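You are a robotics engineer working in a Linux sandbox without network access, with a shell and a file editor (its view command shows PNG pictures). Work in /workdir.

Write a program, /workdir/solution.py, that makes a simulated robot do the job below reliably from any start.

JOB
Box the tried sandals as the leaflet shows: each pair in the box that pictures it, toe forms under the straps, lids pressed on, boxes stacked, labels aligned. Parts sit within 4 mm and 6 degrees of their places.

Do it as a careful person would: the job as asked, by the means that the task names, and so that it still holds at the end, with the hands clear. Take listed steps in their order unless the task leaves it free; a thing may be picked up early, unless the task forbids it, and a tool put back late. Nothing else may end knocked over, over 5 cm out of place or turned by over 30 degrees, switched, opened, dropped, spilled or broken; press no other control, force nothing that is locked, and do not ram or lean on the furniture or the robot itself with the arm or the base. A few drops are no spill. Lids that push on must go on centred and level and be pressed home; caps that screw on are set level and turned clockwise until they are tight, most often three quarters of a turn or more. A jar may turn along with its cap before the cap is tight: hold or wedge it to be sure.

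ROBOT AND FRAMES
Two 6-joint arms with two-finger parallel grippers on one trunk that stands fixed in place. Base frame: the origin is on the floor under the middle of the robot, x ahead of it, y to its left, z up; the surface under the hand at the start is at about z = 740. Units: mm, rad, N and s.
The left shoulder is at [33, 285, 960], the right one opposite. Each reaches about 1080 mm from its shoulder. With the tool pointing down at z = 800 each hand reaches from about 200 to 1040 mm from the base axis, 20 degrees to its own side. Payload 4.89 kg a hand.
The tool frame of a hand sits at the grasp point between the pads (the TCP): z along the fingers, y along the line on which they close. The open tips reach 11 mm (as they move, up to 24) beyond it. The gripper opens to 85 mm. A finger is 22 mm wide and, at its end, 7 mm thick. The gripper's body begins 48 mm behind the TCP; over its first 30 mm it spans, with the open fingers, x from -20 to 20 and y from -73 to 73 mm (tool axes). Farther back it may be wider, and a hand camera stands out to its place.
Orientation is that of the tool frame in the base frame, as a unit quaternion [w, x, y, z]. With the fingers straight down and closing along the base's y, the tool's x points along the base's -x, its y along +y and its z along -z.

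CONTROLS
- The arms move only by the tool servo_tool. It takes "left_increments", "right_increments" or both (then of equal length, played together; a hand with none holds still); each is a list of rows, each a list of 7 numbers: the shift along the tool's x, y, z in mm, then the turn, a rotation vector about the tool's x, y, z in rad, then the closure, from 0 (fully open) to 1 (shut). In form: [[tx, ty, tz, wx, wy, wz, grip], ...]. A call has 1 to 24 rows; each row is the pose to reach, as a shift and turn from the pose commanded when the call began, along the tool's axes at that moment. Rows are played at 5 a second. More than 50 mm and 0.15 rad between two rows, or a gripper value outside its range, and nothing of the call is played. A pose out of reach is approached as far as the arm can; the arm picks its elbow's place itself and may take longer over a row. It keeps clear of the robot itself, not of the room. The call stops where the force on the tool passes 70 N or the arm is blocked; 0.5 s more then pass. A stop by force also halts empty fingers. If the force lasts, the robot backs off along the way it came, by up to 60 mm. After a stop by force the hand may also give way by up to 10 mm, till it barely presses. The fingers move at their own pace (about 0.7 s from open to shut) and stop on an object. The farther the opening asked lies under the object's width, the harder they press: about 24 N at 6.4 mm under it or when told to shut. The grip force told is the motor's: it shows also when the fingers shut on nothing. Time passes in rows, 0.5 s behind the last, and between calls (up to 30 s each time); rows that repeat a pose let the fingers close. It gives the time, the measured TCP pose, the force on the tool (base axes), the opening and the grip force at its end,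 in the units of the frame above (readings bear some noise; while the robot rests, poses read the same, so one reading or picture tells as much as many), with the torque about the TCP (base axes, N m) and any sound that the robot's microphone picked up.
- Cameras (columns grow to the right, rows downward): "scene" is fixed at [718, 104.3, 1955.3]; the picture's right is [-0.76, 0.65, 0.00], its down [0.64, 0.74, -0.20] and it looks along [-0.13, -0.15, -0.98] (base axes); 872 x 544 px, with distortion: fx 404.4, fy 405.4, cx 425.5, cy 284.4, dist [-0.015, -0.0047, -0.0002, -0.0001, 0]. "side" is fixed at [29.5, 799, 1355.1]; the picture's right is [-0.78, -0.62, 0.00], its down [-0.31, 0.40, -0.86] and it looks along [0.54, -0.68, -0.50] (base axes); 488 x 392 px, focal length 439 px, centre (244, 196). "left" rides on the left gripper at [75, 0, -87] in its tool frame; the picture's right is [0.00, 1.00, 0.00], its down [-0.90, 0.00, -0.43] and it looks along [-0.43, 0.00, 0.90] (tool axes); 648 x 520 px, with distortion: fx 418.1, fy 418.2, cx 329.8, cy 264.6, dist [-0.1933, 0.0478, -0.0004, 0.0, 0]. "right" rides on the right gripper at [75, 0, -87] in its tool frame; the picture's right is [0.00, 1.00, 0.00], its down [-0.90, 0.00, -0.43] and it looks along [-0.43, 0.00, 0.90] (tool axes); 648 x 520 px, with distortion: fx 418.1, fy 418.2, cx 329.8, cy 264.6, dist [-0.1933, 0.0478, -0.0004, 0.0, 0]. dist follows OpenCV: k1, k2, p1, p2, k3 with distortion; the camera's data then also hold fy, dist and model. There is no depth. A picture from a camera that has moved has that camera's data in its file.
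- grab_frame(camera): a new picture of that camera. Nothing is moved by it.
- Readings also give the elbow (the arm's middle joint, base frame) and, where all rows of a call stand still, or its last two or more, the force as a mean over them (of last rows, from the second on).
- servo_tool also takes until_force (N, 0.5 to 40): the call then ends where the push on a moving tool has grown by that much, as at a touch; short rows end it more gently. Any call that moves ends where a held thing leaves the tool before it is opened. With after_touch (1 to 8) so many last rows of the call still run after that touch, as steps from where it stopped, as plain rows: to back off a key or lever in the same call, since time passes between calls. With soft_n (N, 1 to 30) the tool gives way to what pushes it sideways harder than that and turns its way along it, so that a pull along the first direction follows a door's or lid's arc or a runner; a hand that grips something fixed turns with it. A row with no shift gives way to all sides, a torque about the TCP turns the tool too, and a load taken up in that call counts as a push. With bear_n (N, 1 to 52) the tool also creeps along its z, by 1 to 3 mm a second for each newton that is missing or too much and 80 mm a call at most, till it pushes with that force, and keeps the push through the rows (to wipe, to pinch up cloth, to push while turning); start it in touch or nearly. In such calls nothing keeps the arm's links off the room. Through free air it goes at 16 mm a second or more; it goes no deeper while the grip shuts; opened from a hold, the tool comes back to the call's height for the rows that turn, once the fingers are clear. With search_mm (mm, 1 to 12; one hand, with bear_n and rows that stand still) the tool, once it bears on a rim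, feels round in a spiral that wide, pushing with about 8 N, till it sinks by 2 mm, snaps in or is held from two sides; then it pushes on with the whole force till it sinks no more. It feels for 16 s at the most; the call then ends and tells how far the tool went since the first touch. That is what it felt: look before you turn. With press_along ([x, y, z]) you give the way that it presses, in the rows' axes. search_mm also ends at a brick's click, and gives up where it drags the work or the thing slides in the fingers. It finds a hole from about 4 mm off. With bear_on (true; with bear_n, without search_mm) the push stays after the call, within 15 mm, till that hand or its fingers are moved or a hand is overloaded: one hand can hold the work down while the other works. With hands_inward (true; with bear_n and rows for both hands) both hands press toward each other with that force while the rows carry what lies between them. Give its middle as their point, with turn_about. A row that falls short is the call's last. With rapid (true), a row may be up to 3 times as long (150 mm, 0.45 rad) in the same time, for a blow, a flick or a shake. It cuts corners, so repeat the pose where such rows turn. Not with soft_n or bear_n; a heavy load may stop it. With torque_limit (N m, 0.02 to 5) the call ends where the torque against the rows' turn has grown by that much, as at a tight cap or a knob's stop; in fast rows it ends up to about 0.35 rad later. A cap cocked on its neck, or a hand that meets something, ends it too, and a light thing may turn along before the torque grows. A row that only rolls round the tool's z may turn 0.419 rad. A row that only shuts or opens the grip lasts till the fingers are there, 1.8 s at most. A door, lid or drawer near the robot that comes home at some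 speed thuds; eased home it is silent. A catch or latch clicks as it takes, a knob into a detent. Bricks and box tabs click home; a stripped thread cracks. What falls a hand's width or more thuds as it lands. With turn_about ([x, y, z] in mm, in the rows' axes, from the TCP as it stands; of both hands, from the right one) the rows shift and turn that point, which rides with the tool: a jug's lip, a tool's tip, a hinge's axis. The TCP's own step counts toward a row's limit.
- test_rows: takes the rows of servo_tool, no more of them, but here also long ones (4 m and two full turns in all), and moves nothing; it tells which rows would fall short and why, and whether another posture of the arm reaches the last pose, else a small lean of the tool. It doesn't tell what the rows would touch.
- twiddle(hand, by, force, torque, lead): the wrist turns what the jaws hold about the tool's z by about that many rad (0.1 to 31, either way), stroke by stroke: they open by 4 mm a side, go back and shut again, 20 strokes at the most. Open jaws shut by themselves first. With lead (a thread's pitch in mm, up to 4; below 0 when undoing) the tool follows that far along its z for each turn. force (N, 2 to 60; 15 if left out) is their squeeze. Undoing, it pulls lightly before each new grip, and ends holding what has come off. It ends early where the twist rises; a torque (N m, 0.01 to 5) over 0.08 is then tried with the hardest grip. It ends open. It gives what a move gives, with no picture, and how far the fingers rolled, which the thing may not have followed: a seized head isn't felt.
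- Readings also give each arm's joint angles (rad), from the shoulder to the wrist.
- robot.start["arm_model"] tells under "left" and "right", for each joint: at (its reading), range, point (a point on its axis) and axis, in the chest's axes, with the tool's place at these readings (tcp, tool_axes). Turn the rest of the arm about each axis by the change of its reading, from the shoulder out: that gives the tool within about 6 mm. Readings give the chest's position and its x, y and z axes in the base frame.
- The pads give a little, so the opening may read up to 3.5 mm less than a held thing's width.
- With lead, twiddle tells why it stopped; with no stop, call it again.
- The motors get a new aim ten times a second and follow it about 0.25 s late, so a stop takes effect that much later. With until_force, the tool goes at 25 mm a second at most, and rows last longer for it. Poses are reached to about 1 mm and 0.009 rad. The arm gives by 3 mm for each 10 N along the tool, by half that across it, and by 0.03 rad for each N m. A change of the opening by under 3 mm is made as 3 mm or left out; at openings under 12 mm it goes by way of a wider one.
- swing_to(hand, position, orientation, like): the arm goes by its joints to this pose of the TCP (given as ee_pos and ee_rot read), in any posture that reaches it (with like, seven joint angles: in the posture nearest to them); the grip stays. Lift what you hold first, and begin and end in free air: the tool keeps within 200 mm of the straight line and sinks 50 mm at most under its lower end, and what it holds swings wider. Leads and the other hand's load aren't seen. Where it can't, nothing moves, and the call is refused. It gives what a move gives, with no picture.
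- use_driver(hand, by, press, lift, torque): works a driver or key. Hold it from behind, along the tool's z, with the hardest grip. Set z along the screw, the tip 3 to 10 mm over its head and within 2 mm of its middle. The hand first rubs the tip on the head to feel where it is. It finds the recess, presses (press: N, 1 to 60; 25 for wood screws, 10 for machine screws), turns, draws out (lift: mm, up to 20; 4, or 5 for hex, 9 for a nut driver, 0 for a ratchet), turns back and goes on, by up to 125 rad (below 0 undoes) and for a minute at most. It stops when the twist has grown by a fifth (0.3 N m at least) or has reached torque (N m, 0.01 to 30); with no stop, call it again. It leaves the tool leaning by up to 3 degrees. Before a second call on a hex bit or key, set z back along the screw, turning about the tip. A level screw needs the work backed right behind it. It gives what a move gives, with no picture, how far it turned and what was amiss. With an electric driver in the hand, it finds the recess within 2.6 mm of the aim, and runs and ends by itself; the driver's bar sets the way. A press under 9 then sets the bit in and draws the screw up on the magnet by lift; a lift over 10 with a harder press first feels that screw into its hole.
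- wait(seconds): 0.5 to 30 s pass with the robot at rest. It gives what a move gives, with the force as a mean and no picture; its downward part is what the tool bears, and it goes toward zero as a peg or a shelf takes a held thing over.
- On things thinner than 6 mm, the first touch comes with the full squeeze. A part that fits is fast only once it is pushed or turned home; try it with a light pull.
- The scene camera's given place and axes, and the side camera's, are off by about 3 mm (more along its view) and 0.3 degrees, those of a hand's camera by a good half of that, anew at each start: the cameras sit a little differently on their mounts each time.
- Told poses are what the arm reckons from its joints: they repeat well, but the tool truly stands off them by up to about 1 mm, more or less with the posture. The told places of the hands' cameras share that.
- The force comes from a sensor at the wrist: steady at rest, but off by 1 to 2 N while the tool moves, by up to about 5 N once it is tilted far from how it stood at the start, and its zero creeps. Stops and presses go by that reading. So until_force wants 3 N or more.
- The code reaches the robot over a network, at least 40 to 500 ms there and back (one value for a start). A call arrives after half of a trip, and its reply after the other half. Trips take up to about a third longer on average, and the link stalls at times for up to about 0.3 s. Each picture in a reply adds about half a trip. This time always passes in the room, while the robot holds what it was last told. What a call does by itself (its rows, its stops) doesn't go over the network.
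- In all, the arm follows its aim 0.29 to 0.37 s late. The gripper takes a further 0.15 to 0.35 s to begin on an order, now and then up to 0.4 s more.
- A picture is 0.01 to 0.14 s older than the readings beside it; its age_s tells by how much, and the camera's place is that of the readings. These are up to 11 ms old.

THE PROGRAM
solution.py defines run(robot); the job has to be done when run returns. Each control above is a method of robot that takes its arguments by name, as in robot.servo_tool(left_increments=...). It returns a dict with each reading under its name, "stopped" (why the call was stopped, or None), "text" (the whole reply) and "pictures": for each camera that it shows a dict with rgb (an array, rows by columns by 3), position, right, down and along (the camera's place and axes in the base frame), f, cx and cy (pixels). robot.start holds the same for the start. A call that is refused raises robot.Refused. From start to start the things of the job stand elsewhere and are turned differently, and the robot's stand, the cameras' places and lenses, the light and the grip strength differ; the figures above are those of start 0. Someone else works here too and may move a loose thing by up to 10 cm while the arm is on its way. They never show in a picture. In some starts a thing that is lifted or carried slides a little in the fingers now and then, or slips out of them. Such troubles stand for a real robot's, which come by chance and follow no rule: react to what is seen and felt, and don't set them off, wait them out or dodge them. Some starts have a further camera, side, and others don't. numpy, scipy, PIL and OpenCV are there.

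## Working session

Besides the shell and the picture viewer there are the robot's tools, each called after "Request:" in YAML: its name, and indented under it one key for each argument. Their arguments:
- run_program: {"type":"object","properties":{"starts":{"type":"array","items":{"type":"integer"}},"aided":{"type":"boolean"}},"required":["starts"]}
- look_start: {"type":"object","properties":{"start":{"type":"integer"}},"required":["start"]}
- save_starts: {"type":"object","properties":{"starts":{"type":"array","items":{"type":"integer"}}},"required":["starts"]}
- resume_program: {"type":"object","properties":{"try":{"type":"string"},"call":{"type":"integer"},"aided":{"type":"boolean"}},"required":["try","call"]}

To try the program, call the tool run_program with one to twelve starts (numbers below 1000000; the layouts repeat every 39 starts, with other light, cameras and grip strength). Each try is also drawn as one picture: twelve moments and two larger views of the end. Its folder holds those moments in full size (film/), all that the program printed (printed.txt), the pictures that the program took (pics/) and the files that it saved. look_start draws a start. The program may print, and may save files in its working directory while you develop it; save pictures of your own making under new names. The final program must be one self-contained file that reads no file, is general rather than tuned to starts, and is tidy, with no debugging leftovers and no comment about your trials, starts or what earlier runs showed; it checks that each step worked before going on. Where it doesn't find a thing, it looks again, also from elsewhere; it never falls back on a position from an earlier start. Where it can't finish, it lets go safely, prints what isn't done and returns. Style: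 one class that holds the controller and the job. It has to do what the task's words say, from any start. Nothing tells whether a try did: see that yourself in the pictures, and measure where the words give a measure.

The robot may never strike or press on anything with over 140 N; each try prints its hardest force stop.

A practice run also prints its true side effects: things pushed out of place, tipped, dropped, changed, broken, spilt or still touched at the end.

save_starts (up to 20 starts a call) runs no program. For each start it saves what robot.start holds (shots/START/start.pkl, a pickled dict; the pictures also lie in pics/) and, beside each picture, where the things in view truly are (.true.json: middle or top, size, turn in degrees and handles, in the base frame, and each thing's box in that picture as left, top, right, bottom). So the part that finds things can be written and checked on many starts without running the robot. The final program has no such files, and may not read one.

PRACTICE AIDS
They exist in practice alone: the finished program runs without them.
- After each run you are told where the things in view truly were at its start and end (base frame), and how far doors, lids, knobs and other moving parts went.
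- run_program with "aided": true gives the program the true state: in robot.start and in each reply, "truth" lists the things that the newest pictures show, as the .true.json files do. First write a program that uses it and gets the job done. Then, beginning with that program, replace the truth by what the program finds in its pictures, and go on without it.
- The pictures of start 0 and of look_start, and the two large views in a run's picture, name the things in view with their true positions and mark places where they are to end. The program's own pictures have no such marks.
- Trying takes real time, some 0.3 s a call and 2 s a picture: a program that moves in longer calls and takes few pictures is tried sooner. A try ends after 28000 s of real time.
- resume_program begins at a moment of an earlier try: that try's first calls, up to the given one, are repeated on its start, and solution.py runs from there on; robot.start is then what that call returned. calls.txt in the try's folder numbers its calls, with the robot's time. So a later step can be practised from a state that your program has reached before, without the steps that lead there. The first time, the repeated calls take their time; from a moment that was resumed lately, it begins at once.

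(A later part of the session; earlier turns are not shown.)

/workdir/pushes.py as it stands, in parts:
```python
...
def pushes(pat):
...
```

```bash
cd /workdir && sed -n 420,760p sol.py
```

```text
            if calibrate:
                self.mount[hand] = values[6:]
            pose = compose(guess, values[:6])
            return [((self.project(view, world(pose, points)) - seen) * normals).sum(1)
                    for view, points, normals, seen, _ in matches]

        values = start
        for reach in (20, 14, 9, 6, 4, 3, 3):
            outline = shape.rough if reach > 10 else shape.fine
            matches = [(view, *self.trace(view, *outline, compose(guess, values[:6]), reach)) for view in views]
            for scale in (reach / 3, reach / 6):
                error, *nudged = (np.concatenate(errors(values + 0.01 * nudge)) for nudge in np.eye(len(values) + 1)[:, 1:])
                slopes = (np.array(nudged) - error) / 0.01
                weighted = slopes * 0.25 / (1 + (error / scale) ** 2)
                values = values - np.linalg.solve(weighted @ slopes.T + stiffness, weighted @ error + stiffness @ (values - start))
        shares = [np.sum(np.abs(error) < 1.2) / max(match[-1], 30) for error, match in zip(errors(values), matches)]
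        return compose(guess, values[:6]), min(shares)

    def measure(self, shape, guess, views, floor, rigour=1.0):
        """The pose of a thing near a guess, made exact where it lies level on the floor given; None if it isn't there."""
        free, free_proof = self.fit(shape, guess, views, FREE)
        pose, proof = best_of(self.fit(shape, vec(*start[:2], floor, start[3], 0, 0), views, LEVEL) for start in (guess, free))
        doubt = 0.6 if shape is FORM and floor > BOARD + 10 else 0.85 if shape in (FORM, CLOSED) else 1
        if (tilt(free) > 2 or abs(free[2] - floor) > 3.5) and proof < doubt * free_proof:
            pose = free
        return pose if max(proof, free_proof) > rigour * shape.proof else None

    def search(self, shape, views, centre, radius):
        """Level poses round a centre, at its height, where the pictures show a shape's colours; the best first."""
        cell = 3.0
        span = np.arange(-radius - 165, radius + 166, cell)
        ground = np.stack([*np.meshgrid(centre[0] + span, centre[1] + span), np.full((len(span),) * 2, centre[2])], -1)
        charts = []
        for name, _, corners, _ in shape.layers:
            points = ground + (0, 0, corners[:, 2].mean())
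            total, weights = 0, 1e-4
            for view in views:
                share = colour(name, self.sample(view, self.project(view, points)))
                steep = ((view.origin[2] - points[..., 2]) / np.linalg.norm(view.origin - points, axis=-1)) ** 8
                total, weights = total + np.nan_to_num(2 * share - 1) * steep, weights + np.isfinite(share) * steep
            charts.append((total / weights).astype(np.float32))
        best, best_yaw = np.full(ground.shape[:2], -1.0), np.zeros(ground.shape[:2])
        for yaw in range(0, shape.period, 10 if shape is FORM else 5):
            score = 0
            for chart, (_, weight, corners, stroke) in zip(charts, shape.layers):
                half = int(np.linalg.norm(corners[:, :2], axis=1).max() / cell) + 3
                stencil = np.zeros((2 * half + 1,) * 2, np.float32)
                drawn = [np.round(((corners @ turn(yaw).T)[:, :2] / cell + half) * 16).astype(np.int32)]
                if stroke:
                    cv2.polylines(stencil, drawn, True, 1, stroke, shift=4)
                else:
                    cv2.fillPoly(stencil, drawn, 1, shift=4)
                score = score + weight * cv2.filter2D(chart, -1, stencil / stencil.sum(), borderType=cv2.BORDER_CONSTANT)
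            best_yaw[score > best] = yaw
            best = np.maximum(best, score)
        best[np.abs(ground - centre[:3]).max(-1) > radius] = -1
        poses, enough = [], max(0.4, 0.7 * best.max() if shape is not BOX else 0)
        while len(poses) < 6 and best.max() > enough:
            spot = np.unravel_index(best.argmax(), best.shape)
            poses.append(vec(*ground[spot], best_yaw[spot], 0, 0))
            best[np.linalg.norm(ground - ground[spot], axis=-1) < 0.9 * np.ptp(shape.fine[1][:, 1])] = -1
        return poses

    # Finding things

    def survey(self):
        self.overview = []
        for x, pitch in ((330, 0), (560, 0), (760, -6)):
            self.travel({hand: (vec(x, 250 * SIDE[hand], 1110), turn(0, pitch) @ DOWN) for hand in HANDS})
            self.overview += [self.picture(hand) for hand in HANDS]

    @staticmethod
    def nearer_hand(pose):
        return 'left' if pose[1] > 0 else 'right'

    def grasp_for(self, hand, shape, pose):
        """The tool's pose in a thing's frame, the other way round where the wrist demands it."""
        grasp = shape.grasp.copy()
        if shape is BOX:
            grasp[1] *= np.sign(-SIDE[hand] * np.cos(np.radians(pose[3])))
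        tool = compose(pose, grasp)
        if abs(wrap(tool[3] - self.heading(hand, tool))) > (165 if shape.period == 360 else 90):
            grasp[3] += 180
        return grasp

    def inspect(self, hand, shape, guess):
        """Looks at a thing from close by, and follows it if it lies elsewhere; gives its pose, or None, and the picture."""
        for _ in range(3):
            if shape in (BOX, LID, CLOSED):
                yaw = guess[3] + 90 + 180 * round((self.heading(hand, guess) - guess[3] - 90) / 180)
                view = self.look_at(hand, world(guess, (0, 0, BOX_HEIGHT if shape is BOX else LID_HEIGHT)), 275, yaw)
            else:
                view = self.look_at(hand, guess, 250, guess[3] + self.grasp_for(hand, shape, guess)[3])
            pose = self.measure(shape, guess, [view], guess[2])
            if pose is None:
                poses = (self.measure(shape, start, [view], guess[2]) for start in self.search(shape, [view], guess, 130))
                pose = next((pose for pose in poses if pose is not None and not self.is_settled(shape, pose)), None)
            if pose is None:
                break
            moved, guess = apart(pose, guess), facing(shape, pose, guess[3])
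            if moved < 20:
                return guess, view
        return None, view

    def is_settled(self, shape, pose):
        return any(kind is shape and apart(pose, place) < 35 for kind, place in self.settled)

    def forget(self, shape, pose):
        """Blanks a thing out of the overview."""
        for view in self.overview:
            pixels = np.clip(self.project(view, world(pose, shape.rough[1])), -3000, 3000)
            cv2.fillConvexPoly(view.tone, cv2.convexHull(pixels.astype(np.int32)), (np.nan,) * 3)

    def candidates(self, shape, guess, near, radius):
        """Places to look for a thing: where it should be, where the overview shows one, and so again after a new survey."""
        if guess is not None:
            yield guess
        for fresh in (False, True):
            if fresh:
                self.survey()
            for level in (BOARD, self.ceiling - BOX_HEIGHT - 2, self.ceiling - 20)[:1 + 2 * fresh]:
                poses = self.search(shape, self.overview, vec(*near[:2], level), radius)
                yield from sorted((pose for pose in poses if not self.is_settled(shape, pose)), key=lambda pose: apart(pose, near))

    def find(self, shape, guess, near, hand=None, radius=700):
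        """Gives the hand that saw a thing, its pose and the picture."""
        for place in self.candidates(shape, guess, near, radius):
            looker = hand if hand and apart(place, near) < 150 else self.nearer_hand(place)
            pose, view = self.inspect(looker, shape, place)
            if pose is not None:
                self.forget(shape, pose)
                return looker, facing(shape, pose, (near if guess is None else guess)[3]), view
        raise LookupError(f'no {shape.name} was found')

    def refresh(self, hand, thing):
        """Measures a box or a boxed sandal anew with this hand's camera."""
        thing.pose = self.find(thing.shape, thing.pose, thing.pose, hand, 130)[1]
        return thing.pose

    def read_label(self, box):
        """Turns a box's frame to have the label at its back; tells how much more coral than teal the label shows."""
        hand = self.nearer_hand(box.pose)
        face = np.stack(np.meshgrid([-150], np.arange(-55, 56), np.arange(15, 70)), -1)[:, 0]
        for half_turn in (0, 180):
            pose = box.pose + (0, 0, 0, half_turn, 0, 0)
            camera = world(pose, (-235, 0, 260)) + (0, 70 * SIDE[hand], 0)
            view = self.look_from(hand, camera, pose[3])
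            tone = self.sample(view, self.project(view, world(pose, face)))
            if np.nanmean(colour('navy', tone)) < 0.5:
                box.pose = pose
                return np.nanmean(colour('coral', tone) - colour('teal', tone))
        raise LookupError('no label was found on a box')

    def calibrate(self, hand, box):
        """Learns the camera's colour cast and how it sits on the hand, from views of the empty box."""
        views = []
        box.pose = vec(*box.pose[:2], BOARD, box.pose[3], 0, 0)
        for distance, yaw in ((280, 90), (330, 0), (280, -90), (190, -90)):
            views.append(self.look_at(hand, world(box.pose, (0, 0, BOX_HEIGHT)), distance, box.pose[3] + yaw))
            box.pose, proof = self.fit(BOX, box.pose, views, LEVEL)
        self.white[hand] += np.nanmedian(self.patch(views[0], box.pose, 100, 50, BOX_FLOOR), (0, 1))
        box.pose, proof = self.fit(BOX, box.pose, views, LEVEL, calibrate=True)
        if proof < 0.6:
            raise RuntimeError('the views of the box do not agree')

    def find_boxes(self):
        self.survey()
        boxes = []
        for guess in self.search(BOX, self.overview, vec(600, 0, BOARD), 620)[:2]:
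            guess[3] = wrap(guess[3], 180)
            boxes.append(SimpleNamespace(shape=BOX, pose=guess))
            self.refresh(self.nearer_hand(guess), boxes[-1])
        if len(boxes) < 2:
            raise LookupError('two boxes were not found')
        self.lagoon, self.coral = sorted(boxes, key=self.read_label)
        for hand in HANDS:
            self.calibrate(hand, self.coral)

    # Handling with one hand

    @staticmethod
    def tool_at(pose, rise=0.0):
        return pose[:3] + (0, 0, rise), turn(*pose[3:]) @ DOWN

    def held_pose(self, hand, grasp):
        point, axes = self.tool(hand)
        return compose(frame(point, axes @ DOWN), relative(grasp, np.zeros(6)))

    def holding(self):
        width = self.state[self.load.hand + '_width']
        return abs(width - self.load.shape.width) < 7 and width > self.opening[self.load.hand] + 1.2

    def pick(self, hand, shape, pose, view, home):
        """Takes a thing after a last look from just above it; home is where to put it back if it can't be placed."""
        self.opening[hand] = shape.opening
        grasp = self.grasp_for(hand, shape, pose)
        above = compose(pose, grasp)
        self.travel({hand: self.tool_at(vec(*above[:4], 0, 0), 55)})
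        pose = self.measure(shape, pose, [view, self.picture(hand)], pose[2], 0.5)
        if pose is None:
            raise RuntimeError(f'the {shape.name} has moved')
        tool = compose(pose, grasp)
        self.move({hand: self.tool_at(compose(tool, vec(0, 0, 45, 0, 0, 0)))})
        self.move({hand: self.tool_at(tool)}, step=5, until_force=6)
        if np.linalg.norm(self.tool(hand)[0] - tool[:3]) > 4:
            raise RuntimeError(f'something is in the way to the {shape.name}')
        self.set_opening([hand], shape.squeeze)
        point, axes = self.tool(hand)
        self.load = SimpleNamespace(hand=hand, shape=shape, home=home, bias=np.zeros(6), hanging=grasp[2] + 8 + shape.sag,
                                    grasp=relative(pose, frame(point, axes @ DOWN)))
        if shape in (FORM, BOX):
            self.load.bias = self.load_offset()
        else:
            self.check_load()

    def load_offset(self):
        """How far off its expected pose the held thing appears in a picture; nought for a form or box that can't be made out."""
        load = self.load
        if not self.holding():
            raise RuntimeError(f'the {load.shape.name} is not in the fingers')
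        view = self.picture(load.hand)
        shape = squashed(load.shape, self.state[load.hand + '_width'])
        expected = compose(self.held_pose(load.hand, load.grasp), load.bias)
        pivot = shape.grasp * (1, 1, 1, 0, 0, 0)
        starts = (compose(compose(expected, pivot + (0, 0, 0, 0, pitch, 0)), -pivot) for pitch in shape.swings)
        pose, proof = best_of(self.fit(shape, start, [view], shape.play) for start in starts)
        if proof < 0.3 and load.shape not in (FORM, BOX):
            raise RuntimeError(f'the {shape.name} is not seen in the fingers')
        return relative(expected, pose) * (proof > shape.proof)

    def check_load(self):
        """Makes up for a slide of the held thing in the fingers."""
        slide = self.load_offset()
        if max(np.linalg.norm(slide[:3]), np.linalg.norm(slide[3:])) > self.load.shape.least_slide:
            self.load.grasp = relative(slide, self.load.grasp)

    def set_down(self, goal):
        """Carries the held thing to a goal, correcting for how it sits at each stage, and lets go of it there."""
        def over(rise, aside=0.0):
            return {hand: self.tool_at(compose(compose(goal, vec(0, aside, 0, 0, 0, 0)), load.grasp), rise)}

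        load, hand = self.load, self.load.hand
        if load.shape is FORM and abs(wrap(load.grasp[3] - 90)) > 90:
            goal = compose(goal, vec(0, 0, 0, 180, 0, 0))
        hover, berth = self.ceiling + 22 - goal[2], 0 if load.shape in (FORM, BOX) else -SANDAL_BERTH
        self.travel(over(hover, berth), load.hanging)
        for _ in range(3):
            self.check_load()
            self.move(over(hover, berth))
            if not self.move(over(9, berth), step=5, until_force=5):
                break
            if load.shape is BOX:
                load.grasp[2] = self.tool(hand)[0][2] - goal[2]
                break
            point, axes = self.aim[hand]
            self.move({hand: (point + (0, 0, goal[2] + hover - self.held_pose(hand, load.grasp)[2]), axes)})
        else:
            raise RuntimeError(f'something is in the way of the {load.shape.name}')
        self.check_load()
        self.move(over(5), step=3, until_force=6)
        self.move(over(-0.3), step=2, until_force=5)
        self.release()

    def release(self):
        load, self.load = self.load, None
        self.set_opening([load.hand], min(load.shape.width + 18, load.shape.opening))
        point, axes = self.aim[load.hand]
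        self.move({load.hand: (point - 30 * axes[:, 2], axes)}, step=10)

    def put_back(self):
        """Returns what is still held to where it came from; tells where the thing was last held."""
        load, hand = self.load, self.load.hand
        tool = compose(load.home, load.grasp)
        if self.holding():
            try:
                self.travel({hand: self.tool_at(tool, 25 + load.shape.sag)}, load.hanging)
                self.move({hand: self.tool_at(tool)}, step=4, until_force=5)
            except RuntimeError:
                if self.holding() and self.tool(hand)[0][2] > tool[2] + 30:
                    raise
        last = self.held_pose(hand, load.grasp)
        self.release()
        return last

    def recover(self):
        """Empties the hands and lifts them clear; tells where a thing that they had was last held."""
        last = self.return_lid() if self.lid_route else self.put_back() if self.load else None
        goals = {hand: ((*point[:2], max(point[2], self.ceiling + 45)), axes) for hand, (point, axes) in self.aim.items()}
        self.move({hand: (self.reachable(hand, *goal), goal[1]) for hand, goal in goals.items()})
        return last

    def install(self, shape, target, near, limits, guess=None):
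        """Brings a thing to the goal that target(hand) measures, and takes it again until it is seen to lie there."""
        hand, home, allowance = None, None, np.zeros(6)
        for attempt in range(8):
            try:
                hand, pose, view = self.find(shape, guess, near, hand)
                guess, goal = pose, target(hand)
                error = relative(goal, pose)
                error[3] = wrap(error[3], 180 if shape is FORM else 360)
                miss = np.linalg.norm(error[[0, 1, 3]] / limits)
                if miss < 1 + attempt / 7 and abs(error[2]) < 3 and tilt(error) < 5:
                    return hand, pose
                allowance -= error * (0.5, 0.5, 0, 0.5, 0, 0) * (miss < 2.5)
                if home is None or apart(pose, goal) > 150:
                    home = pose
                self.pick(hand, shape, pose, view, home)
                self.set_down(compose(goal, allowance))
                guess = goal
            except RuntimeError:
                lost = self.recover()
                if lost is not None:
                    guess = vec(*lost[:2], near[2] if apart(lost, near) < 90 else BOARD, lost[3], 0, 0)
        raise RuntimeError(f'the {shape.name} could not be put in its place')

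    # Toe forms

    def form_in_sandal(self, hand, sandal, guess):
        """Looks under the straps from the heel; gives the form's pose in the sandal's frame, or None."""
        self.opening[hand] = 85.3
        for camera in ((-115, 0, 200), (-95, 0, 215)):
            view = self.look_from(hand, world(sandal.pose, camera), sandal.pose[3])
            pose, proof = self.fit(sandal.shape, sandal.pose, [view], LEVEL)
            sandal.pose = pose if proof > 0.25 else self.refresh(hand, sandal)
            expected = compose(sandal.pose, on_footbed(*guess[:2], guess[3]))
            form, proof = best_of(self.fit(TUCKED_FORM, expected, [view], (6, slack, 0.05, slack, 0.1, 0.1)) for slack in (1.5, 4))
            if proof > 0.15:
                return facing(FORM, relative(sandal.pose, form), 0)
        return None

    def push(self, hand, sandal, start, course, distance):
        """Pushes along a footbed with the back of the shut fingers, which lean away from the box's wall first and the straps last."""
        def tool(advance, rise=0.0):
            x, y, _ = start + turn(course)[:, 0] * (advance - PUSH_LEAD + FORM_REAR)
            axes = turn(*sandal.pose[3:]) @ turn(course, np.interp(x, (-112, -85, -40), (14, 0, -6))) @ turn(90) @ DOWN
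            return world(sandal.pose, (x, y, footbed(x) + 2 + rise)) - tip_length(0) * axes[:, 2], axes

        self.opening[hand] = 0
        self.travel({hand: tool(-9, 35)})
        self.move({hand: tool(-9)}, step=5, until_force=4)
        if np.linalg.norm(self.tool(hand)[0] - tool(-9)[0]) > 3:
```

```bash
cd /workdir && sed -n 760,1062p sol.py
```

```text
        if np.linalg.norm(self.tool(hand)[0] - tool(-9)[0]) > 3:
            raise RuntimeError('something is in the way behind the toe form')
        path = [tool(advance) for advance in np.linspace(-9, distance, int(distance / 3) + 5)]
        self.play({hand: path + path[-1:] * 2 + [tool(distance - 3), tool(distance - 6, 3)]})

    def slide_form(self, hand, sandal, form):
        """Pushes a form under the straps in stages; None if it is lost from sight.

        A form's end is not quite square, so it runs at a skew to the fingers. Each push allows for the skew seen so far.
        """
        skew, lag, course = FORM_SKEW, 0.0, None
        for _ in range(8):
            expected, form = form, self.form_in_sandal(hand, sandal, form)
            if form is None or form[0] > sandal.form_place[0] - 1.5:
                return form
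            if course is not None:
                lag = np.clip(lag + 0.8 * (expected[0] - form[0]), -3, 4)
                skew = np.clip(form[3] - course, -8, 7)
            rear, distance = world(form, (-FORM_REAR, 0, 0)), sandal.form_place[0] - form[0]
            miss, lever = rear[1] + FORM_REAR * np.radians(skew) - sandal.form_place[1], np.radians(distance + FORM_REAR)
            course = np.clip(-(miss * lever + 0.3 * skew) / (lever ** 2 + 0.3), -4 - skew, 4 - skew)
            distance = min(distance - 20, 33) if distance > 28 else distance
            try:
                self.push(hand, sandal, rear, course, max(distance + lag, 1))
                sway = distance * np.radians(course) + FORM_REAR * np.radians(course + skew)
                form = vec(form[0] + distance, rear[1] + sway, 0, course + skew, 0, 0)
            except RuntimeError:
                self.recover()
                course = None
        raise RuntimeError('the toe form does not go under the straps')

    def insert_form(self, sandal):
        start = on_footbed(FORM_START, sandal.form_place[1] + FORM_ASIDE, -0.5) * (1, 1, 1, 1, 0, 1)
        for _ in range(3):
            near = compose(sandal.pose, start)
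            _, pose = self.install(FORM, lambda hand: compose(self.refresh(hand, sandal), start), near, (7, 2.4, 4))
            form = self.slide_form(self.nearer_hand(sandal.pose), sandal, facing(FORM, relative(sandal.pose, pose), 0))
            if form is not None:
                self.settled.append((FORM, compose(sandal.pose, form)))
                if apart(form, sandal.form_place) > 4:
                    print(f'The toe form in the {sandal.shape.name} is over 4 mm off its place.')
                return
        raise RuntimeError('the toe form is not seen on the footbed')

    # Lids

    @staticmethod
    def lid_ends(lid, half, rise=0.0):
        """Tool poses at the ends of a lid whose x points to the left hand, cameras outward, leaning for reach."""
        return {hand: (world(lid, (SIDE[hand] * half, 0, 27)) + (0, 0, rise),
                       turn(*lid[3:]) @ turn(0, 0, -LEAN) @ turn(90 + 90 * SIDE[hand]) @ DOWN) for hand in HANDS}

    def between_hands(self):
        """The pose of a lid held between the hands."""
        (left, left_axes), (right, right_axes) = (self.tool(hand) for hand in HANDS)
        along = unit(left - right)
        across = unit(np.cross(along, left_axes[:, 2] + right_axes[:, 2]))
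        axes = np.column_stack([along, across, np.cross(along, across)]) @ turn(0, 0, LEAN)
        return frame((left + right) / 2 - 27 * axes[:, 2], axes)

    def holding_lid(self):
        return 322 < np.linalg.norm(self.tool('left')[0] - self.tool('right')[0]) < 334

    def carry(self, shift=(0, 0, 0), rotation=(0, 0, 0), count=22):
        """Moves the lid that both hands press between them; easing in and out keeps the pressure steady."""
        middle = (self.tool('left')[0] - self.tool('right')[0]) / 2
        shares = [*(1 - np.cos(np.linspace(0, np.pi, count + 1)[1:])) / 2, 1, 1]
        self.servo({hand: [self.row(hand, vec(*shift) * share, vec(*rotation) * share) for share in shares] for hand in HANDS},
                   hands_inward=True, bear_n=18, turn_about=[float(value) for value in self.aim['right'][1].T @ middle])
        if not self.holding_lid():
            raise RuntimeError('the lid is not between the hands')

    def carry_to(self, goal):
        start = self.between_hands()
        stages = int(np.ceil(max(np.linalg.norm(goal[:3] - start[:3]) / 130, abs(wrap(goal[3] - start[3])) / 15.5, 0.1)))
        for left in range(stages, 0, -1):
            now = self.between_hands()
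            rotation = Rotation.from_matrix(turn(*goal[3:]) @ turn(*now[3:]).T).as_rotvec()
            self.carry((goal[:3] - now[:3]) / left, rotation / left)

    def take_lid(self, lid):
        for hand in HANDS:
            self.opening[hand] = 68.0
        self.travel(self.lid_ends(lid, 173, 60))
        for hand in HANDS:
            seen, proof = self.fit(LID, lid, [self.picture(hand)], LEVEL)
            if lid[2] < BOARD + 10 and (proof < 0.3 or apart(seen, lid) > 6):
                raise RuntimeError('the lid has moved')
        if self.move(self.lid_ends(lid, 173), step=5, until_force=6):
            raise RuntimeError('something is in the way to the lid')
        self.carry(count=8)

    def drop_lid(self):
        self.lid_route, lid = [], self.between_hands()
        with suppress(RuntimeError):
            self.move(self.lid_ends(lid, 172), step=3)
        self.move(self.lid_ends(lid, 175), step=4)
        self.move(self.lid_ends(lid, 175, 45))
        return lid

    def return_lid(self):
        """Carries the lid back along its route, if the hands still have it, and lets go; tells where that was."""
        with suppress(RuntimeError):
            while self.lid_route and self.holding_lid():
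                self.carry_to(self.lid_route.pop())
        return self.drop_lid()

    @staticmethod
    def route(lid, box):
        """Poses of a lid from where it lies to above a box; it is turned where both arms reach."""
        hover = box[2] + BOX_HEIGHT + 20
        yaw = lid[3] + wrap(box[3] - lid[3] - 45, 180) + 45
        places = [(*lid[:2], lid[2] + 1, lid[3]), (*lid[:2], lid[2] + 45, lid[3]), (lid[0], lid[1] / 2, hover, lid[3]),
                  (box[0] - 30, box[1], hover, lid[3]), (box[0] - 30, box[1], hover, yaw), (*box[:2], hover - 8, yaw)]
        return [vec(*place, 0, 0) for place in places]

    def lid_miss(self, box):
        """The shift and the yaw that bring the held lid onto a box's rim; each camera compares the two at its own end."""
        held, misses = self.between_hands(), []
        for hand in HANDS:
            view, end = self.picture(hand), vec(150 * SIDE[hand], 0, 0)
            lid, lid_proof = self.fit(LID, held, [view], (0.5, 5, 2, 0.3, 0.3, 1.5))
            walls, walls_proof = self.fit(WALLS, facing(WALLS, box.pose, held[3]), [view], (3, 3, 0.5, 0.3, 0.1, 0.1))
            if min(lid_proof, walls_proof) < 0.12:
                raise RuntimeError('the lid and the box are not seen where they should be')
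            misses.append(world(walls, end + (0, 0, BOX_HEIGHT)) - world(lid, end))
        left, right = misses
        return vec(*(left + right) / 2, np.degrees((left - right) @ turn(held[3])[:, 1] / 300))

    def lower_lid(self, box):
        """Lines the held lid up with a box and lowers it; where it catches on the rim, it is tried again a little aside."""
        aside = np.zeros(2)
        for twist in (0, 0, 0.35, -0.35, 0, 0.6, -0.6, 0):
            for correction in range(5, -1, -1):
                x, y, z, yaw = self.lid_miss(box) + (*aside, 0, twist)
                if np.hypot(x, y) + 2.6 * abs(yaw) < 0.9 or not correction:
                    break
                self.carry((x, y, z + 10), (0, 0, np.radians(yaw)), 4)
            above, borne = self.between_hands(), sum(map(self.force, HANDS))
            self.carry((0, 0, z - 7), count=10)
            if (sum(map(self.force, HANDS)) - borne)[2] < 4.5:
                self.carry((0, 0, LID_SEAT - BOX_HEIGHT + 5), count=12)
                return
            lean = (turn(*self.between_hands()[3:]) - turn(*above[3:]))[:2, 2]
            aside -= 0.8 * lean / max(np.linalg.norm(lean), 0.012)
            self.carry((0, 0, 7 - z), count=10)
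        raise RuntimeError('the lid does not go over the rim')

    def fit_lid(self, box, route):
        self.lid_route = route[:1]
        self.take_lid(route[0] - (0, 0, 1, 0, 0, 0))
        for pose in route[1:]:
            self.carry_to(pose)
            self.lid_route.append(pose)
        self.lower_lid(box)
        self.drop_lid()

    def take_off(self, lid, route):
        """Returns a lid that lies askew on a box to the start of its route."""
        lid = facing(LID, lid, 135)
        self.take_lid(lid)
        self.lid_route = [*route[:-1], vec(*lid[:2], max(lid[2] + 15, route[-2][2]), lid[3], 0, 0)]
        self.return_lid()

    def lid_on(self, hand, box):
        """The pose of the lid that was set on a box, be it seated or caught on the rim; None if there is none."""
        seat = facing(LID, box.pose + (0, 0, LID_SEAT, 0, 0, 0), 180)
        view = self.look_at(hand, world(seat, (0, 0, LID_HEIGHT)), 275, box.pose[3] - 90 * SIDE[hand])
        if not np.nanmean(colour('navy', self.patch(view, seat, 130, 70, LID_HEIGHT))) > 0.92:
            return None
        seated, seated_proof = self.fit(LID, seat, [view], (4, 4, 1.5, 2, 0.3, 0.3))
        perches = (26, 0, 0), (13, 5, 0), (13, -5, 0), (13, 0, 8), (13, 0, -8)
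        caught, caught_proof = best_of(self.fit(LID, compose(seat, vec(0, 0, rise, 0, pitch, roll)), [view], (2, 2, 5, 2, 3, 3))
                                       for rise, pitch, roll in perches)
        lid = seated if seated_proof > 0.85 * caught_proof else caught
        return lid if lid[2] > seat[2] - 5 and caught_proof + seated_proof > 0.4 else None

    def press_lid(self, hand, lid, force):
        self.opening[hand] = 0
        top = world(lid, (0, 0, LID_HEIGHT + tip_length(0)))
        axes = turn(self.heading(hand, top)) @ DOWN
        self.travel({hand: (top + (0, 0, 12), axes)})
        self.move({hand: (top - (0, 0, 4), axes)}, step=3, until_force=4)
        self.servo({hand: [self.row(hand, np.zeros(3), np.zeros(3))] * 10}, bear_n=force)
        self.servo({hand: [self.row(hand, vec(0, 0, rise), np.zeros(3)) for rise in range(3, 40, 3)]})

    def close(self, box):
        """Sets a lid on a box and presses it until it is heard to snap and seen to sit."""
        hand, guess, route, presses = self.nearer_hand(box.pose), None, [], 0
        for _ in range(12):
            try:
                lid = self.lid_on(hand, box) if route else None
                if lid is None:
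                    lid = self.find(LID, guess, box.pose)[1]
                    if not route or lid[2] < box.pose[2] + 50:
                        route = self.route(facing(LID, lid, 90), self.steady(hand, box))
                        guess, presses, self.lid_fast = None, 0, False
                        self.fit_lid(box, route)
                        continue
                if abs(lid[2] - box.pose[2] - LID_SEAT) > 3.5 or tilt(lid) > 1.5:
                    self.take_off(lid, route)
                    guess = route[0] - (0, 0, 1, 0, 0, 0)
                elif presses > 2 or presses and self.lid_fast:
                    self.settled.append((LID, lid))
                    return
                else:
                    self.press_lid(hand, lid, 52 if presses else 20)
                    presses += 1
            except RuntimeError:
                last = self.recover()
                if last is not None:
                    guess = vec(*last[:2], box.pose[2] + BOX_HEIGHT if apart(last, box.pose) < 100 else BOARD, last[3], 0, 0)
        raise RuntimeError('the lid could not be put on')

    # The stack

    def square_up(self, hand, box, place, tolerance):
        """Nudges the upper box, open or closed, with the side of the shut fingers until it stands over a place."""
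        size = np.ptp(box.shape.fine[1], axis=0)
        stations = vec((0, 0, 0), (110, 0, 0), (-110, 0, 0))
        for _ in range(10):
            errors = (world(relative(box.pose, facing(BOX, place, box.pose[3])), stations) - stations)[(0, 1, 2), (0, 1, 1)]
            worst = np.argmax(np.abs(errors))
            if abs(errors[worst]) < tolerance:
                return
            axis = min(worst, 1)
            way = np.sign(errors[worst]) * turn(box.pose[3])[:, axis]
            touch = world(box.pose, stations[worst]) - way * (size[axis] / 2 + (13.3 if box.shape is BOX else 11))
            touch[2] = self.ceiling - 14 + tip_length(0)
            axes = turn(wrap(box.pose[3] + 90 * axis, 180)) @ DOWN
            self.opening[hand] = 0
            self.travel({hand: (touch - 10 * way + (0, 0, 30), axes)})
            self.move({hand: (touch - 10 * way, axes)}, step=5, until_force=5)
            distance = min(abs(errors[worst]), 35)
            self.move({hand: (touch + (distance + 0.3) * way, axes)}, step=2)
            self.move({hand: (touch - 10 * way, axes)}, step=5)
            box.pose[:3] += way * distance * (0.5 if axis else 1)
            self.refresh(hand, box)
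        raise RuntimeError('the boxes could not be squared up')

    def steady(self, hand, box):
        """Measures an open box anew; the upper one is squared up if it has shifted."""
        self.refresh(hand, box)
        if box is self.lagoon:
            self.square_up(hand, box, self.base[hand], 3.5)
        return box.pose

    def stack(self):
        lid = SimpleNamespace(shape=CLOSED, pose=self.coral.pose + (0, 0, LID_SEAT, 0, 0, 0))
        for hand in HANDS:
            x, y, _, yaw, _, _ = self.refresh(hand, lid)
            self.base[hand] = vec(x, y, BOARD + LID_SEAT + LID_HEIGHT, yaw, 0, 0)
        self.ceiling += LID_SEAT + LID_HEIGHT
        _, self.lagoon.pose = self.install(BOX, self.base.get, self.base['left'], (1.4, 1.4, 0.8), self.lagoon.pose)

    def finish_stack(self):
        hand = self.nearer_hand(self.coral.pose)
        top = SimpleNamespace(shape=CLOSED, pose=self.lagoon.pose + (0, 0, LID_SEAT, 0, 0, 0))
        self.refresh(hand, top)
        self.square_up(hand, top, self.base[hand], 1.8)

    # The job

    def pack_pair(self, box, strap):
        box.sandals = []
        for foot in (1, -1):
            shape, place = sandal_shape(strap, foot), vec(0.5 * foot, 43 * foot, BOX_FLOOR, 90 - 90 * foot, 0, 0)
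            _, pose = self.install(shape, lambda hand: compose(self.steady(hand, box), place), compose(box.pose, place), (1.8, 1.8, 2.2))
            own = vec(FORM_HOME, FORM_OUTWARD * foot, 0, 0, 0, 0)
            by_box = relative(pose, compose(compose(box.pose, place), own))
            box.sandals.append(SimpleNamespace(shape=variant(shape, proof=0.3), pose=pose, form_place=(own + by_box)[:2] / 2))

    def insert_forms(self, box):
        for sandal in box.sandals:
            self.insert_form(sandal)

    def work(self):
        steps = {
            'finding the boxes': self.find_boxes,
            'boxing the coral pair': lambda: self.pack_pair(self.coral, 'coral'),
            'its toe forms': lambda: self.insert_forms(self.coral),
            'the first lid': lambda: self.close(self.coral),
            'stacking the boxes': self.stack,
            'boxing the teal pair': lambda: self.pack_pair(self.lagoon, 'teal'),
            "the teal pair's toe forms": lambda: self.insert_forms(self.lagoon),
            'the second lid': lambda: self.close(self.lagoon),
            'squaring up the stack': self.finish_stack,
        }
        try:
            for name, step in list(steps.items()):
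                step()
                del steps[name]
        except (RuntimeError, LookupError) as problem:
            print(f"Stopped: {problem}. Not done: {', '.join(steps)}.")
        try:
            self.recover()
            self.park(*HANDS)
        except RuntimeError as problem:
            print(f'The hands may not be clear: {problem}.')


def run(robot):
    Packer(robot).work()
```

```bash
cd /workdir && cat wrap.py && cat exp5.py && cat mk.sh && cat pushes.py && cat heel.py && cat ed.py lg.sh && cat rp.py
```

```text
# ---- development wrapper ----
import re, pickle, time, traceback, functools
np.set_printoptions(precision=1, suppress=True, linewidth=220)
LOG = open('log.txt', 'w')
def log(*a, out=False):
    s = ' '.join(str(x) for x in a); LOG.write(s + '\n'); LOG.flush()
    if out: print(s)
HEIGHT = {'closed': 14, 'coral': 26, 'teal': 24.5, 'toe': 9, 'box': 48, 'lid': 14}
def versus(shape, pose, truth):
    key = shape.name.split()[0]
    want = {'closed': 'lid', 'coral': 'coral slide', 'teal': 'teal cross', 'toe': 'toe form', 'box': 'sandal box', 'lid': 'lid'}[key]
    c = world(pose, (0, 0, HEIGHT[key])); L = [t for t in truth or [] if want in t['name']]
    if not L: return ''
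    t = min(L, key=lambda t: np.linalg.norm(c - t['centre']))
    return f"ERR {c - t['centre']} {wrap(pose[3] - t['yaw'] - (90 if key in ('box', 'lid', 'closed') else 0), shape.period):.1f} ttilt {t['tilt']}"
class Dev(Packer):
    n = 0; calls = 0; depth = 0
    def __init__(s, robot):
        class R:
            start = robot.start; Refused = robot.Refused
            def __getattr__(_, k):
                def f(**kw):
                    r = getattr(robot, k)(**kw); s.calls += 1; s.reply = r
                    if k == 'servo_tool' and r['stopped']: log('   ' * s.depth, '!stop', s.calls, r['stopped'][:150], *[(h[0], r[h + '_ee_pos'], r[h + '_force'], r[h + '_width']) for h in HANDS if h + '_increments' in kw])
                    return r
                return f
        super().__init__(R())
    def picture(s, hand):
        v = super().picture(hand); s.n += 1; v.n = s.n; v.truth = s.reply.get('truth'); shot = s.reply['pictures'][hand]
        cv2.imwrite(f'v{s.n:03d}.png', shot['rgb'][:, :, ::-1])
        pickle.dump(dict(shot={k: x for k, x in shot.items() if k != 'rgb'}, hand=hand, truth=v.truth, mount=s.mount, white=s.white,
                         state={k: x for k, x in s.state.items() if k.endswith(('pos', 'rot', 'width'))}), open(f'v{s.n:03d}.pkl', 'wb'))
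        return v
    def fit(s, shape, guess, views, slack, *a, **k):
        p, q = super().fit(shape, guess, views, slack, *a, **k)
        log('   ' * s.depth, 'fit', shape.name, [v.n for v in views], 'g', guess, '->', p, f'q {q:.2f}', versus(shape, p, views[-1].truth))
        return p, q
    def servo(s, rows, **o):
        super().servo(rows, **o)
        if o.get('bear_n', 0) > 20 or re.search('click|thud|sound|heard', s.state['text']): log('TEXT', ' '.join(l for l in s.state['text'].splitlines() if not l.startswith(('left_', 'right_', 'chest'))))
        if o.get('bear_n'): log('   ' * s.depth, 'bear', s.between_hands() if len(rows) > 1 else '', *[(h[0], s.state[h + '_ee_pos'], s.state[h + '_force']) for h in rows])
    def play(s, paths, **o):
        r = super().play(paths, **o)
        for h, p in paths.items():
            if not r and np.linalg.norm(s.tool(h)[0] - p[-1][0]) > 2.5: log('   ' * s.depth, '!short', s.calls, h, p[-1][0], s.tool(h)[0], s.force(h))
        return r
def brief(x):
    return x.name if hasattr(x, 'name') else x.shape.name if hasattr(x, 'pose') else f'v{x.n}' if hasattr(x, 'tone') else '(' + ', '.join(map(brief, x)) + ')' if isinstance(x, tuple) else str(x)
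def traced(name):
    inner = getattr(Packer, name)
    def f(s, *a, **k):
        log('   ' * s.depth, f'> {name} c{s.calls} t{s.state["time"]:.0f}', brief(tuple(x for x in a if not callable(x)))); s.depth += 1
        try: r = inner(s, *a, **k)
        except Exception as e:
            if not getattr(e, 'told', 0): log(f'   EXC in {name} c{s.calls} v{s.n}:', str(e)[:110], out=True); e.told = 1
            raise
        finally: s.depth -= 1
        if r is not None: log('   ' * s.depth, f'< {name}', brief(r))
        if name == 'pick': log('   ' * s.depth, '< pick w', s.state[a[0] + '_width'], s.force(a[0]), 'grasp', s.load.grasp)
        if name == 'calibrate': log('   ' * s.depth, '< mount', np.round(s.mount[a[0]], 2).tolist(), np.round(s.white[a[0]], 2).tolist())
        return r
    setattr(Dev, name, f)
for name in TRACED if 'TRACED' in globals() else 'survey read_label calibrate find install pick set_down load_offset recover form_in_sandal push take_lid fit_lid lid_miss take_off drop_lid press_lid close lid_on return_lid square_up stack insert_form put_back'.split():
    if hasattr(Packer, name): traced(name)
def run(robot):
    d = Dev(robot)
    try: d.work()
    except Exception: log(traceback.format_exc()); log(traceback.format_exc()[-90:], out=True)
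    log(f'calls {d.calls} pictures {d.n} time {d.state["time"]:.0f} cpu {time.process_time():.0f}', out=True)

def true_form(d, sandal):
    T = d.reply['truth']; s = min((t for t in T if 'sandal' in t['name'] and 'box' not in t['name']), key=lambda t: np.linalg.norm(vec(*t['centre']) - sandal.pose[:3]))
    t = min((t for t in T if 'toe' in t['name']), key=lambda t: np.linalg.norm(vec(*t['centre']) - sandal.pose[:3]))
    e = turn(s['yaw']).T @ (vec(*t['centre']) - s['centre']); return vec(e[0], e[1], wrap(t['yaw'] - s['yaw'], 180))
def run(robot):
    d = Dev(robot); h = 'left'
    m, w, pose, foot, y = CASE
    d.mount[h] = vec(*m); d.white[h] = vec(*w)
    s = SimpleNamespace(shape=variant(sandal_shape('coral', foot), proof=0.3), pose=vec(*pose), form_place=vec(23.5, 1.6 * foot))
    f = vec(-58, y, 0, 0, 0, 0)
    for k in range(4):
        f = d.form_in_sandal(h, s, f); print(f[[0, 1, 3]], true_form(d, s), end=' | ')
        if k == 3: break
        rear = world(f, (-35, 0, 0))[:2]; dist = (33, 28, 23.5 - f[0])[k]
        d.push(h, s, rear, rear + (dist, dist * np.radians(COURSE)), FACE); f = vec(f[0] + dist, f[1], 0, 0, 0, 0)
A = [-0.67, -1.77, 1.98, 0.04, 0.14, 0.14], [0.01, -0.07, 5.08], (541.2, 195.6, 753, 0.5, 0, 0), 1, 2.9
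B = [-0.77, 1.3, 1.72, 0.03, 0.01, -0.01], [0.01, -0.06, 5.29], (590.1, 110.2, 753, 179.3, 0, 0), -1, 1.5
mk () 
{ 
    { 
        cat sol.py wrap.py exp5.py;
        echo "$1"
    } > solution.py
}
mk "$1"
from rp import *
import re,glob,sys
def arr(l): return [np.array(x.replace(',',' ').split(),float) for x in re.findall(r'\[([-0-9., e]*)\]',l)]
def pushes(pat):
  for run in sorted(glob.glob(pat)):
    L=open(run+'/log.txt').read().splitlines(); line=''
    for i,l in enumerate(L):
        if '> insert_form' in l:
            if line: print(line)
            line=run[5:].replace('start','')+' '+''.join(w[0] for w in l.split('(')[1].split()[:2])
        if '> push' in l:
            line+=f' |f{float(l.split("], ")[-1].split(",")[0]):.1f}'
        if 'fit toe form' in l: n=int(arr(l)[0][0])
        if '< form_in_sandal' in l:
            f=arr(l)[0]; T=pickle.load(open(f'{run}/v{n:03d}.pkl','rb'))['truth']
            line+=f' m({f[0]:.0f},{f[1]:.1f},{f[3]:.0f})'
            if T:
                sp=[arr(k)[2] for k in L[i-5:i] if 'sandal [' in k and 'fit' in k][-1]
                s=min((t for t in T if 'sandal' in t['name'] and 'box' not in t['name']),key=lambda t:np.linalg.norm(vec(*t['centre'])-sp[:3]))
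                t=min((t for t in T if 'toe' in t['name']),key=lambda t:np.linalg.norm(vec(*t['centre'])-world(sp,f[:3])))
                e=turn(s['yaw']).T@(vec(*t['centre'])-s['centre']); line+=f't({e[0]:.0f},{e[1]:.0f},{wrap(t["yaw"]-s["yaw"],180):.0f})'
    if line: print(line)
from pushes import *
def views(pat):
  for run in sorted(glob.glob(pat)):
    L=open(run+'/log.txt').read().splitlines()
    for i,l in enumerate(L):
        if '> form_in_sandal' in l:
            k=next(k for k in L[i:] if ' fit ' in k); a=arr(k); w=l.split('(')[1].replace(',','').split()
            o=Off(run); v=o.view(int(a[0][0]))
            if not v.truth: continue
            T=v.truth; sp=a[1]; f=arr(l)[0]
            s=min((t for t in T if 'sandal' in t['name'] and 'box' not in t['name']),key=lambda t:np.linalg.norm(vec(*t['centre'])-sp[:3]))
            t=min((t for t in T if 'toe' in t['name']),key=lambda t:np.linalg.norm(vec(*t['centre'])-world(sp,f[:3])))
            e=turn(s['yaw']).T@(vec(*t['centre'])-s['centre'])
            yield SimpleNamespace(o=o,v=v,run=run,shape=sandal_shape(w[1],1 if w[2]=='left' else -1),sp=sp,f=f,true=vec(e[0],e[1],wrap(t['yaw']-s['yaw'],180)),s=s,t=t,key=w[1][0]+w[2][0])
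def report(name,V,est):
    R=np.array([[x.true[0],*(est(x)-np.append(x.true,0)),x.key[0]=='t',x.key[1]=='r'] for x in V])
    print(name)
    for lo,hi in ((-70,-40),(-40,-5),(-5,14),(14,40)):
        m=(R[:,0]>lo)&(R[:,0]<=hi)
        print('  ',lo,m.sum(),'mean',R[m,1:4].mean(0),'sd',R[m,1:4].std(0).round(2).tolist(),'max',np.abs(R[m,1:4]).max(0),'qmin %.2f'%R[m,4].min(),'x by cl,cr,tl,tr',np.array([R[m&(R[:,5]==a)&(R[:,6]==b),1].mean() for a in (0,1) for b in (0,1)]))
    return R
def edit(*pairs,f='/workdir/sol.py'):
    s=open(f).read()
    for a,b in pairs:
        assert s.count(a)==1,(s.count(a),a)
        s=s.replace(a,b)
    open(f,'w').write(s)
def swap(start,end,new,f='/workdir/sol.py'):
    s=open(f).read(); assert s.count(start)==1,(s.count(start),start)
    a=s.index(start); b=s.index(end,a+len(start)); open(f,'w').write(s[:a]+new+s[b:])
#!/bin/bash
# lg.sh run [grep pattern]
sed 's/  */ /g; s/\[ /[/g; s/ \]/]/g; s/ g \[[^]]*\]//; s/\(\.[0-9]\)[0-9]\{4,\}/\1/g; s/ ttilt / t/; s/ sandal//g; s/toe form/form/g' runs/$1/log.txt | grep -E -- "${2:-.}" | cut -c1-${3:-190}
import pickle,cv2,numpy as np,importlib,sys
from sol import *
from mont import mont
np.set_printoptions(precision=1,suppress=True,linewidth=200)
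src=open('wrap.py').read(); exec(src[src.index('HEIGHT = '):src.index('class Dev')])
class Off(Packer):
    def __init__(s,run): s.run=run if run.startswith('runs') else 'runs/'+run; s.robot=s; s.settled=[]
    def view(s,n):
        d=pickle.load(open(f'{s.run}/v{n:03d}.pkl','rb')); s.state=d['state']; s.mount=d['mount']; s.white=d['white']
        s.shot=dict(d['shot'],rgb=cv2.imread(f'{s.run}/v{n:03d}.png')[:,:,::-1].copy()); v=s.picture(d['hand']); v.rgb=s.shot['rgb']; v.truth=d['truth']; v.n=n; return v
    def grab_frame(s,camera): return {'pictures':{camera:s.shot}}
    def draw(s,v,shape=None,pose=None,im=None,which='fine',reach=3,gain=1):
        if im is None:
            im=np.clip(v.rgb[:,:,::-1]*float(gain),0,255).astype(np.uint8); m=np.isnan(v.tone[...,0]); im[m]=im[m]//2+np.uint8([0,40,0])
            cv2.putText(im,str(v.n),(4,16),0,.6,(0,255,255),1)
        if shape is not None:
            cue,c=getattr(shape,which); px=s.project(v,world(pose,c)); 
            if cue in('outside','form','shaded'):
                o=cv2.convexHull(s.rays(v,world(pose,c)).astype(np.float32),returnPoints=False)[:,0]; c=c[o]
            c=np.vstack([np.linspace(a,b,30 if len(c)<12 else 2) for a,b in zip(c,np.roll(c,-1,0))]); px=s.project(v,world(pose,c))
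            cv2.polylines(im,[np.clip(px*16,-1e5,1e5).astype(np.int32)],True,(255,255,0),1,cv2.LINE_AA,4)
            p,n,seen,_=s.trace(v,*getattr(shape,which),pose,reach); e=((s.project(v,world(pose,p))-seen)*n).sum(1)
            for q,x in zip(seen,e): cv2.circle(im,(int(q[0]*16),int(q[1]*16)),20,(0,255,0) if abs(x)<1.2 else (0,0,255),-1,cv2.LINE_AA,4)
        return im
```

```bash
cd /workdir && ls runs | tail -60 | tr '\n' ' ' && cat > tmp/a.py <<'E'
from pushes import *
pushes('runs/048*')
E
python - < tmp/a.py
```

```text
018_start2 019_start2 020_start1 020_start38 021_start10 021_start19 021_start23 021_start32 021_start33 021_start38 021_start4 021_start7 022_start7 023_start7 024_start7 025_start33 025_start7 026_start7 027_start7 028_start7 029_start7 030_start33 031_start33 032_start33 033_start33 033_start7 034_start33 034_start7 035_start33 036_start1 036_start25 036_start38 036_start4 037_start1 037_start17 037_start22 037_start25 037_start38 037_start4 038_start17 039_start17 040_start17 041_start25 042_start11 042_start17 042_start27 042_start32 042_start33 042_start38 043_start33 044_start27 045_start27 046_start27 047_start27 048_start14 048_start2 048_start20 048_start27 048_start33 048_start9 048_14 cl m(-58,-2.0,0)t(-57,-2,-1) |f2.7 m(-24,-3.2,-1)t(-23,-4,-2) |f4.3 m(2,-1.9,1)t(4,-4,-2) |f5.4 m(24,-0.7,2)t(25,-2,0)
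048_14 cr m(-59,-6.2,-1)t(-58,-7,0) |f2.9 m(-26,-5.2,2)t(-24,-5,2) |f3.3 m(2,-3.7,2)t(3,-4,3) |f3.3 m(23,-1.7,3)t(24,-1,3)
048_14 tl m(-58,0.0,0)t(-57,-0,0) |f1.6 m(-24,-0.3,1)t(-23,-1,1) |f1.6 m(2,0.7,1)t(4,-0,1) |f1.2 m(22,1.5,0)t(24,2,1)
048_14 tr m(-58,-1.2,-3)t(-57,-1,-3) |f0.2 m(-26,-1.7,-4)t(-24,-2,-5) |f0.7 m(3,-1.2,-3)t(4,-1,-4) |f1.1 m(24,-0.3,-2)t(24,-0,-3)
048_2 cl m(-57,0.9,-0)t(-56,1,-1) |f1.6 m(-24,1.0,-2)t(-22,0,-3) |f1.7 m(3,1.4,-2)t(5,1,-3) |f2.2 m(23,2.4,-1)t(25,2,-3)
048_2 cr m(-59,-5.3,-1)t(-58,-5,-1) |f2.4 m(-25,-3.8,0)t(-24,-3,1) |f2.4 m(2,-2.3,1)t(2,-2,2) |f2.1 m(25,-0.7,0)t(24,0,1)
048_2 tl m(-58,0.6,1)t(-57,1,1) |f1.4 m(-25,0.3,0)t(-23,0,1) |f1.0 m(2,1.3,0)t(3,1,1) |f0.4 m(23,1.0,-0)t(25,1,0)
048_2 tr m(-60,-3.8,-1)t(-59,-4,0) |f1.9 m(-26,-2.8,-2)t(-25,-3,-3) |f1.8 m(4,-1.7,-2)t(5,-2,-2) |f1.9 m(24,-0.1,0)t(25,-1,-3)
048_20 cl m(-59,0.3,0)t(-57,-0,0) |f1.8 m(-26,0.8,-3)t(-24,-1,-3) |f1.8 m(3,1.6,-3)t(5,1,-3) |f2.2 m(23,2.3,-2)t(25,2,-2)
048_20 cr m(-58,-4.8,-1)t(-57,-4,-1) |f2.1 m(-24,-4.2,-1)t(-23,-3,-2) |f2.7 m(4,-3.3,-0)t(4,-3,0) |f3.4 m(23,-0.5,-0)t(22,1,3)
048_20 tl m(-59,0.1,-1)t(-58,-1,0) |f1.3 m(-27,0.2,-2)t(-25,-1,-3) |f1.5 m(3,0.9,-2)t(5,0,-2) |f2.0 m(24,1.1,-3)t(26,1,-2)
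048_20 tr m(-59,-4.9,-1)t(-58,-5,0) |f2.2 m(-25,-3.9,-1)t(-24,-4,-2) |f2.4 m(4,-2.4,-1)t(5,-3,-2) |f2.4 m(25,-1.2,-1)t(25,-1,-2)
048_27 cl m(-58,1.4,-1)t(-57,1,-1) |f1.0 m(-27,1.6,-3)t(-25,1,-3) |f1.0 m(4,1.9,-4)t(6,2,-3) |f1.6 m(24,2.7,-4)t(25,3,-3)
048_27 cr m(-59,-2.1,-1)t(-59,-1,-1) |f1.0 m(-27,-1.7,-3)t(-26,-1,-4) |f0.9 m(4,-1.9,-3)t(4,-2,-4) |f1.6 m(22,-1.1,-2)t(24,-1,-3)
048_27 tl m(-57,-0.1,1)t(-56,-0,0) |f2.1 m(-24,-0.1,2)t(-23,0,1) |f1.8 m(3,0.2,1)t(5,-0,1) |f2.2 m(23,1.6,1)t(24,2,1)
048_27 tr m(-59,-4.1,0)t(-58,-4,1) |f2.3 m(-26,-3.5,-1)t(-25,-3,-1) |f2.5 m(3,-3.4,-2)t(5,-3,-2) |f3.7 m(23,-1.0,1)t(25,-1,-1)
048_33 cl m(-59,1.6,0)t(-58,2,0) |f1.0 m(-26,-1.4,-2)t(-25,-3,-4) |f2.4 m(3,-3.1,-2)t(4,-4,-4) |f5.8 m(22,-2.2,2)t(24,-4,-5) |f8.2 m(25,-1.7,4)t(26,-4,-4)
048_33 cr m(-58,-5.0,1)t(-57,-5,2) |f3.1 m(-26,-4.1,0)t(-24,-4,-1) |f3.2 m(4,-2.6,0)t(4,-3,-1) |f3.4 m(23,-1.0,0)t(25,-1,-1)
048_33 tl m(-58,0.2,-0)t(-57,0,0) |f1.4 m(-27,-0.1,1)t(-25,0,1) |f1.2 m(3,1.1,1)t(5,1,1) |f0.6 m(23,0.5,0)t(25,1,0)
048_33 tr m(-57,-6.3,0)t(-56,-6,0) |f3.3 m(-24,-4.4,0)t(-22,-4,-1) |f3.4 m(3,-2.2,-0)t(4,-2,-1) |f2.9 m(23,-1.4,-0)t(24,-1,0)
048_9 cl m(-59,-1.5,0)t(-57,-1,-1) |f2.3 m(-26,-0.8,2)t(-24,-1,1) |f2.1 m(3,0.3,1)t(5,-0,1) |f1.9 m(23,0.5,1)t(25,1,0)
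048_9 cr m(-58,-4.5,-1)t(-57,-4,-1) |f2.2 m(-24,-5.3,-3)t(-23,-5,-5) |f3.9 m(5,-5.1,-2)t(4,-5,-3) |f6.5 m(22,-3.2,1)t(24,-4,-3)
048_9 tl m(-58,-0.2,-0)t(-57,-1,-1) |f1.8 m(-25,-0.1,-2)t(-24,-1,-3) |f2.2 m(3,0.4,-2)t(5,0,-3) |f2.9 m(23,1.6,-1)t(25,1,-2)
048_9 tr m(-58,-2.0,0)t(-58,-1,0) |f1.2 m(-24,-2.1,-2)t(-23,-1,-3) |f1.1 m(6,-2.3,-2)t(4,-2,-4) |f1.9 m(22,-0.9,-1)t(22,-1,-3) |f1.7 m(24,-0.5,-0)t(24,-1,-3)
```

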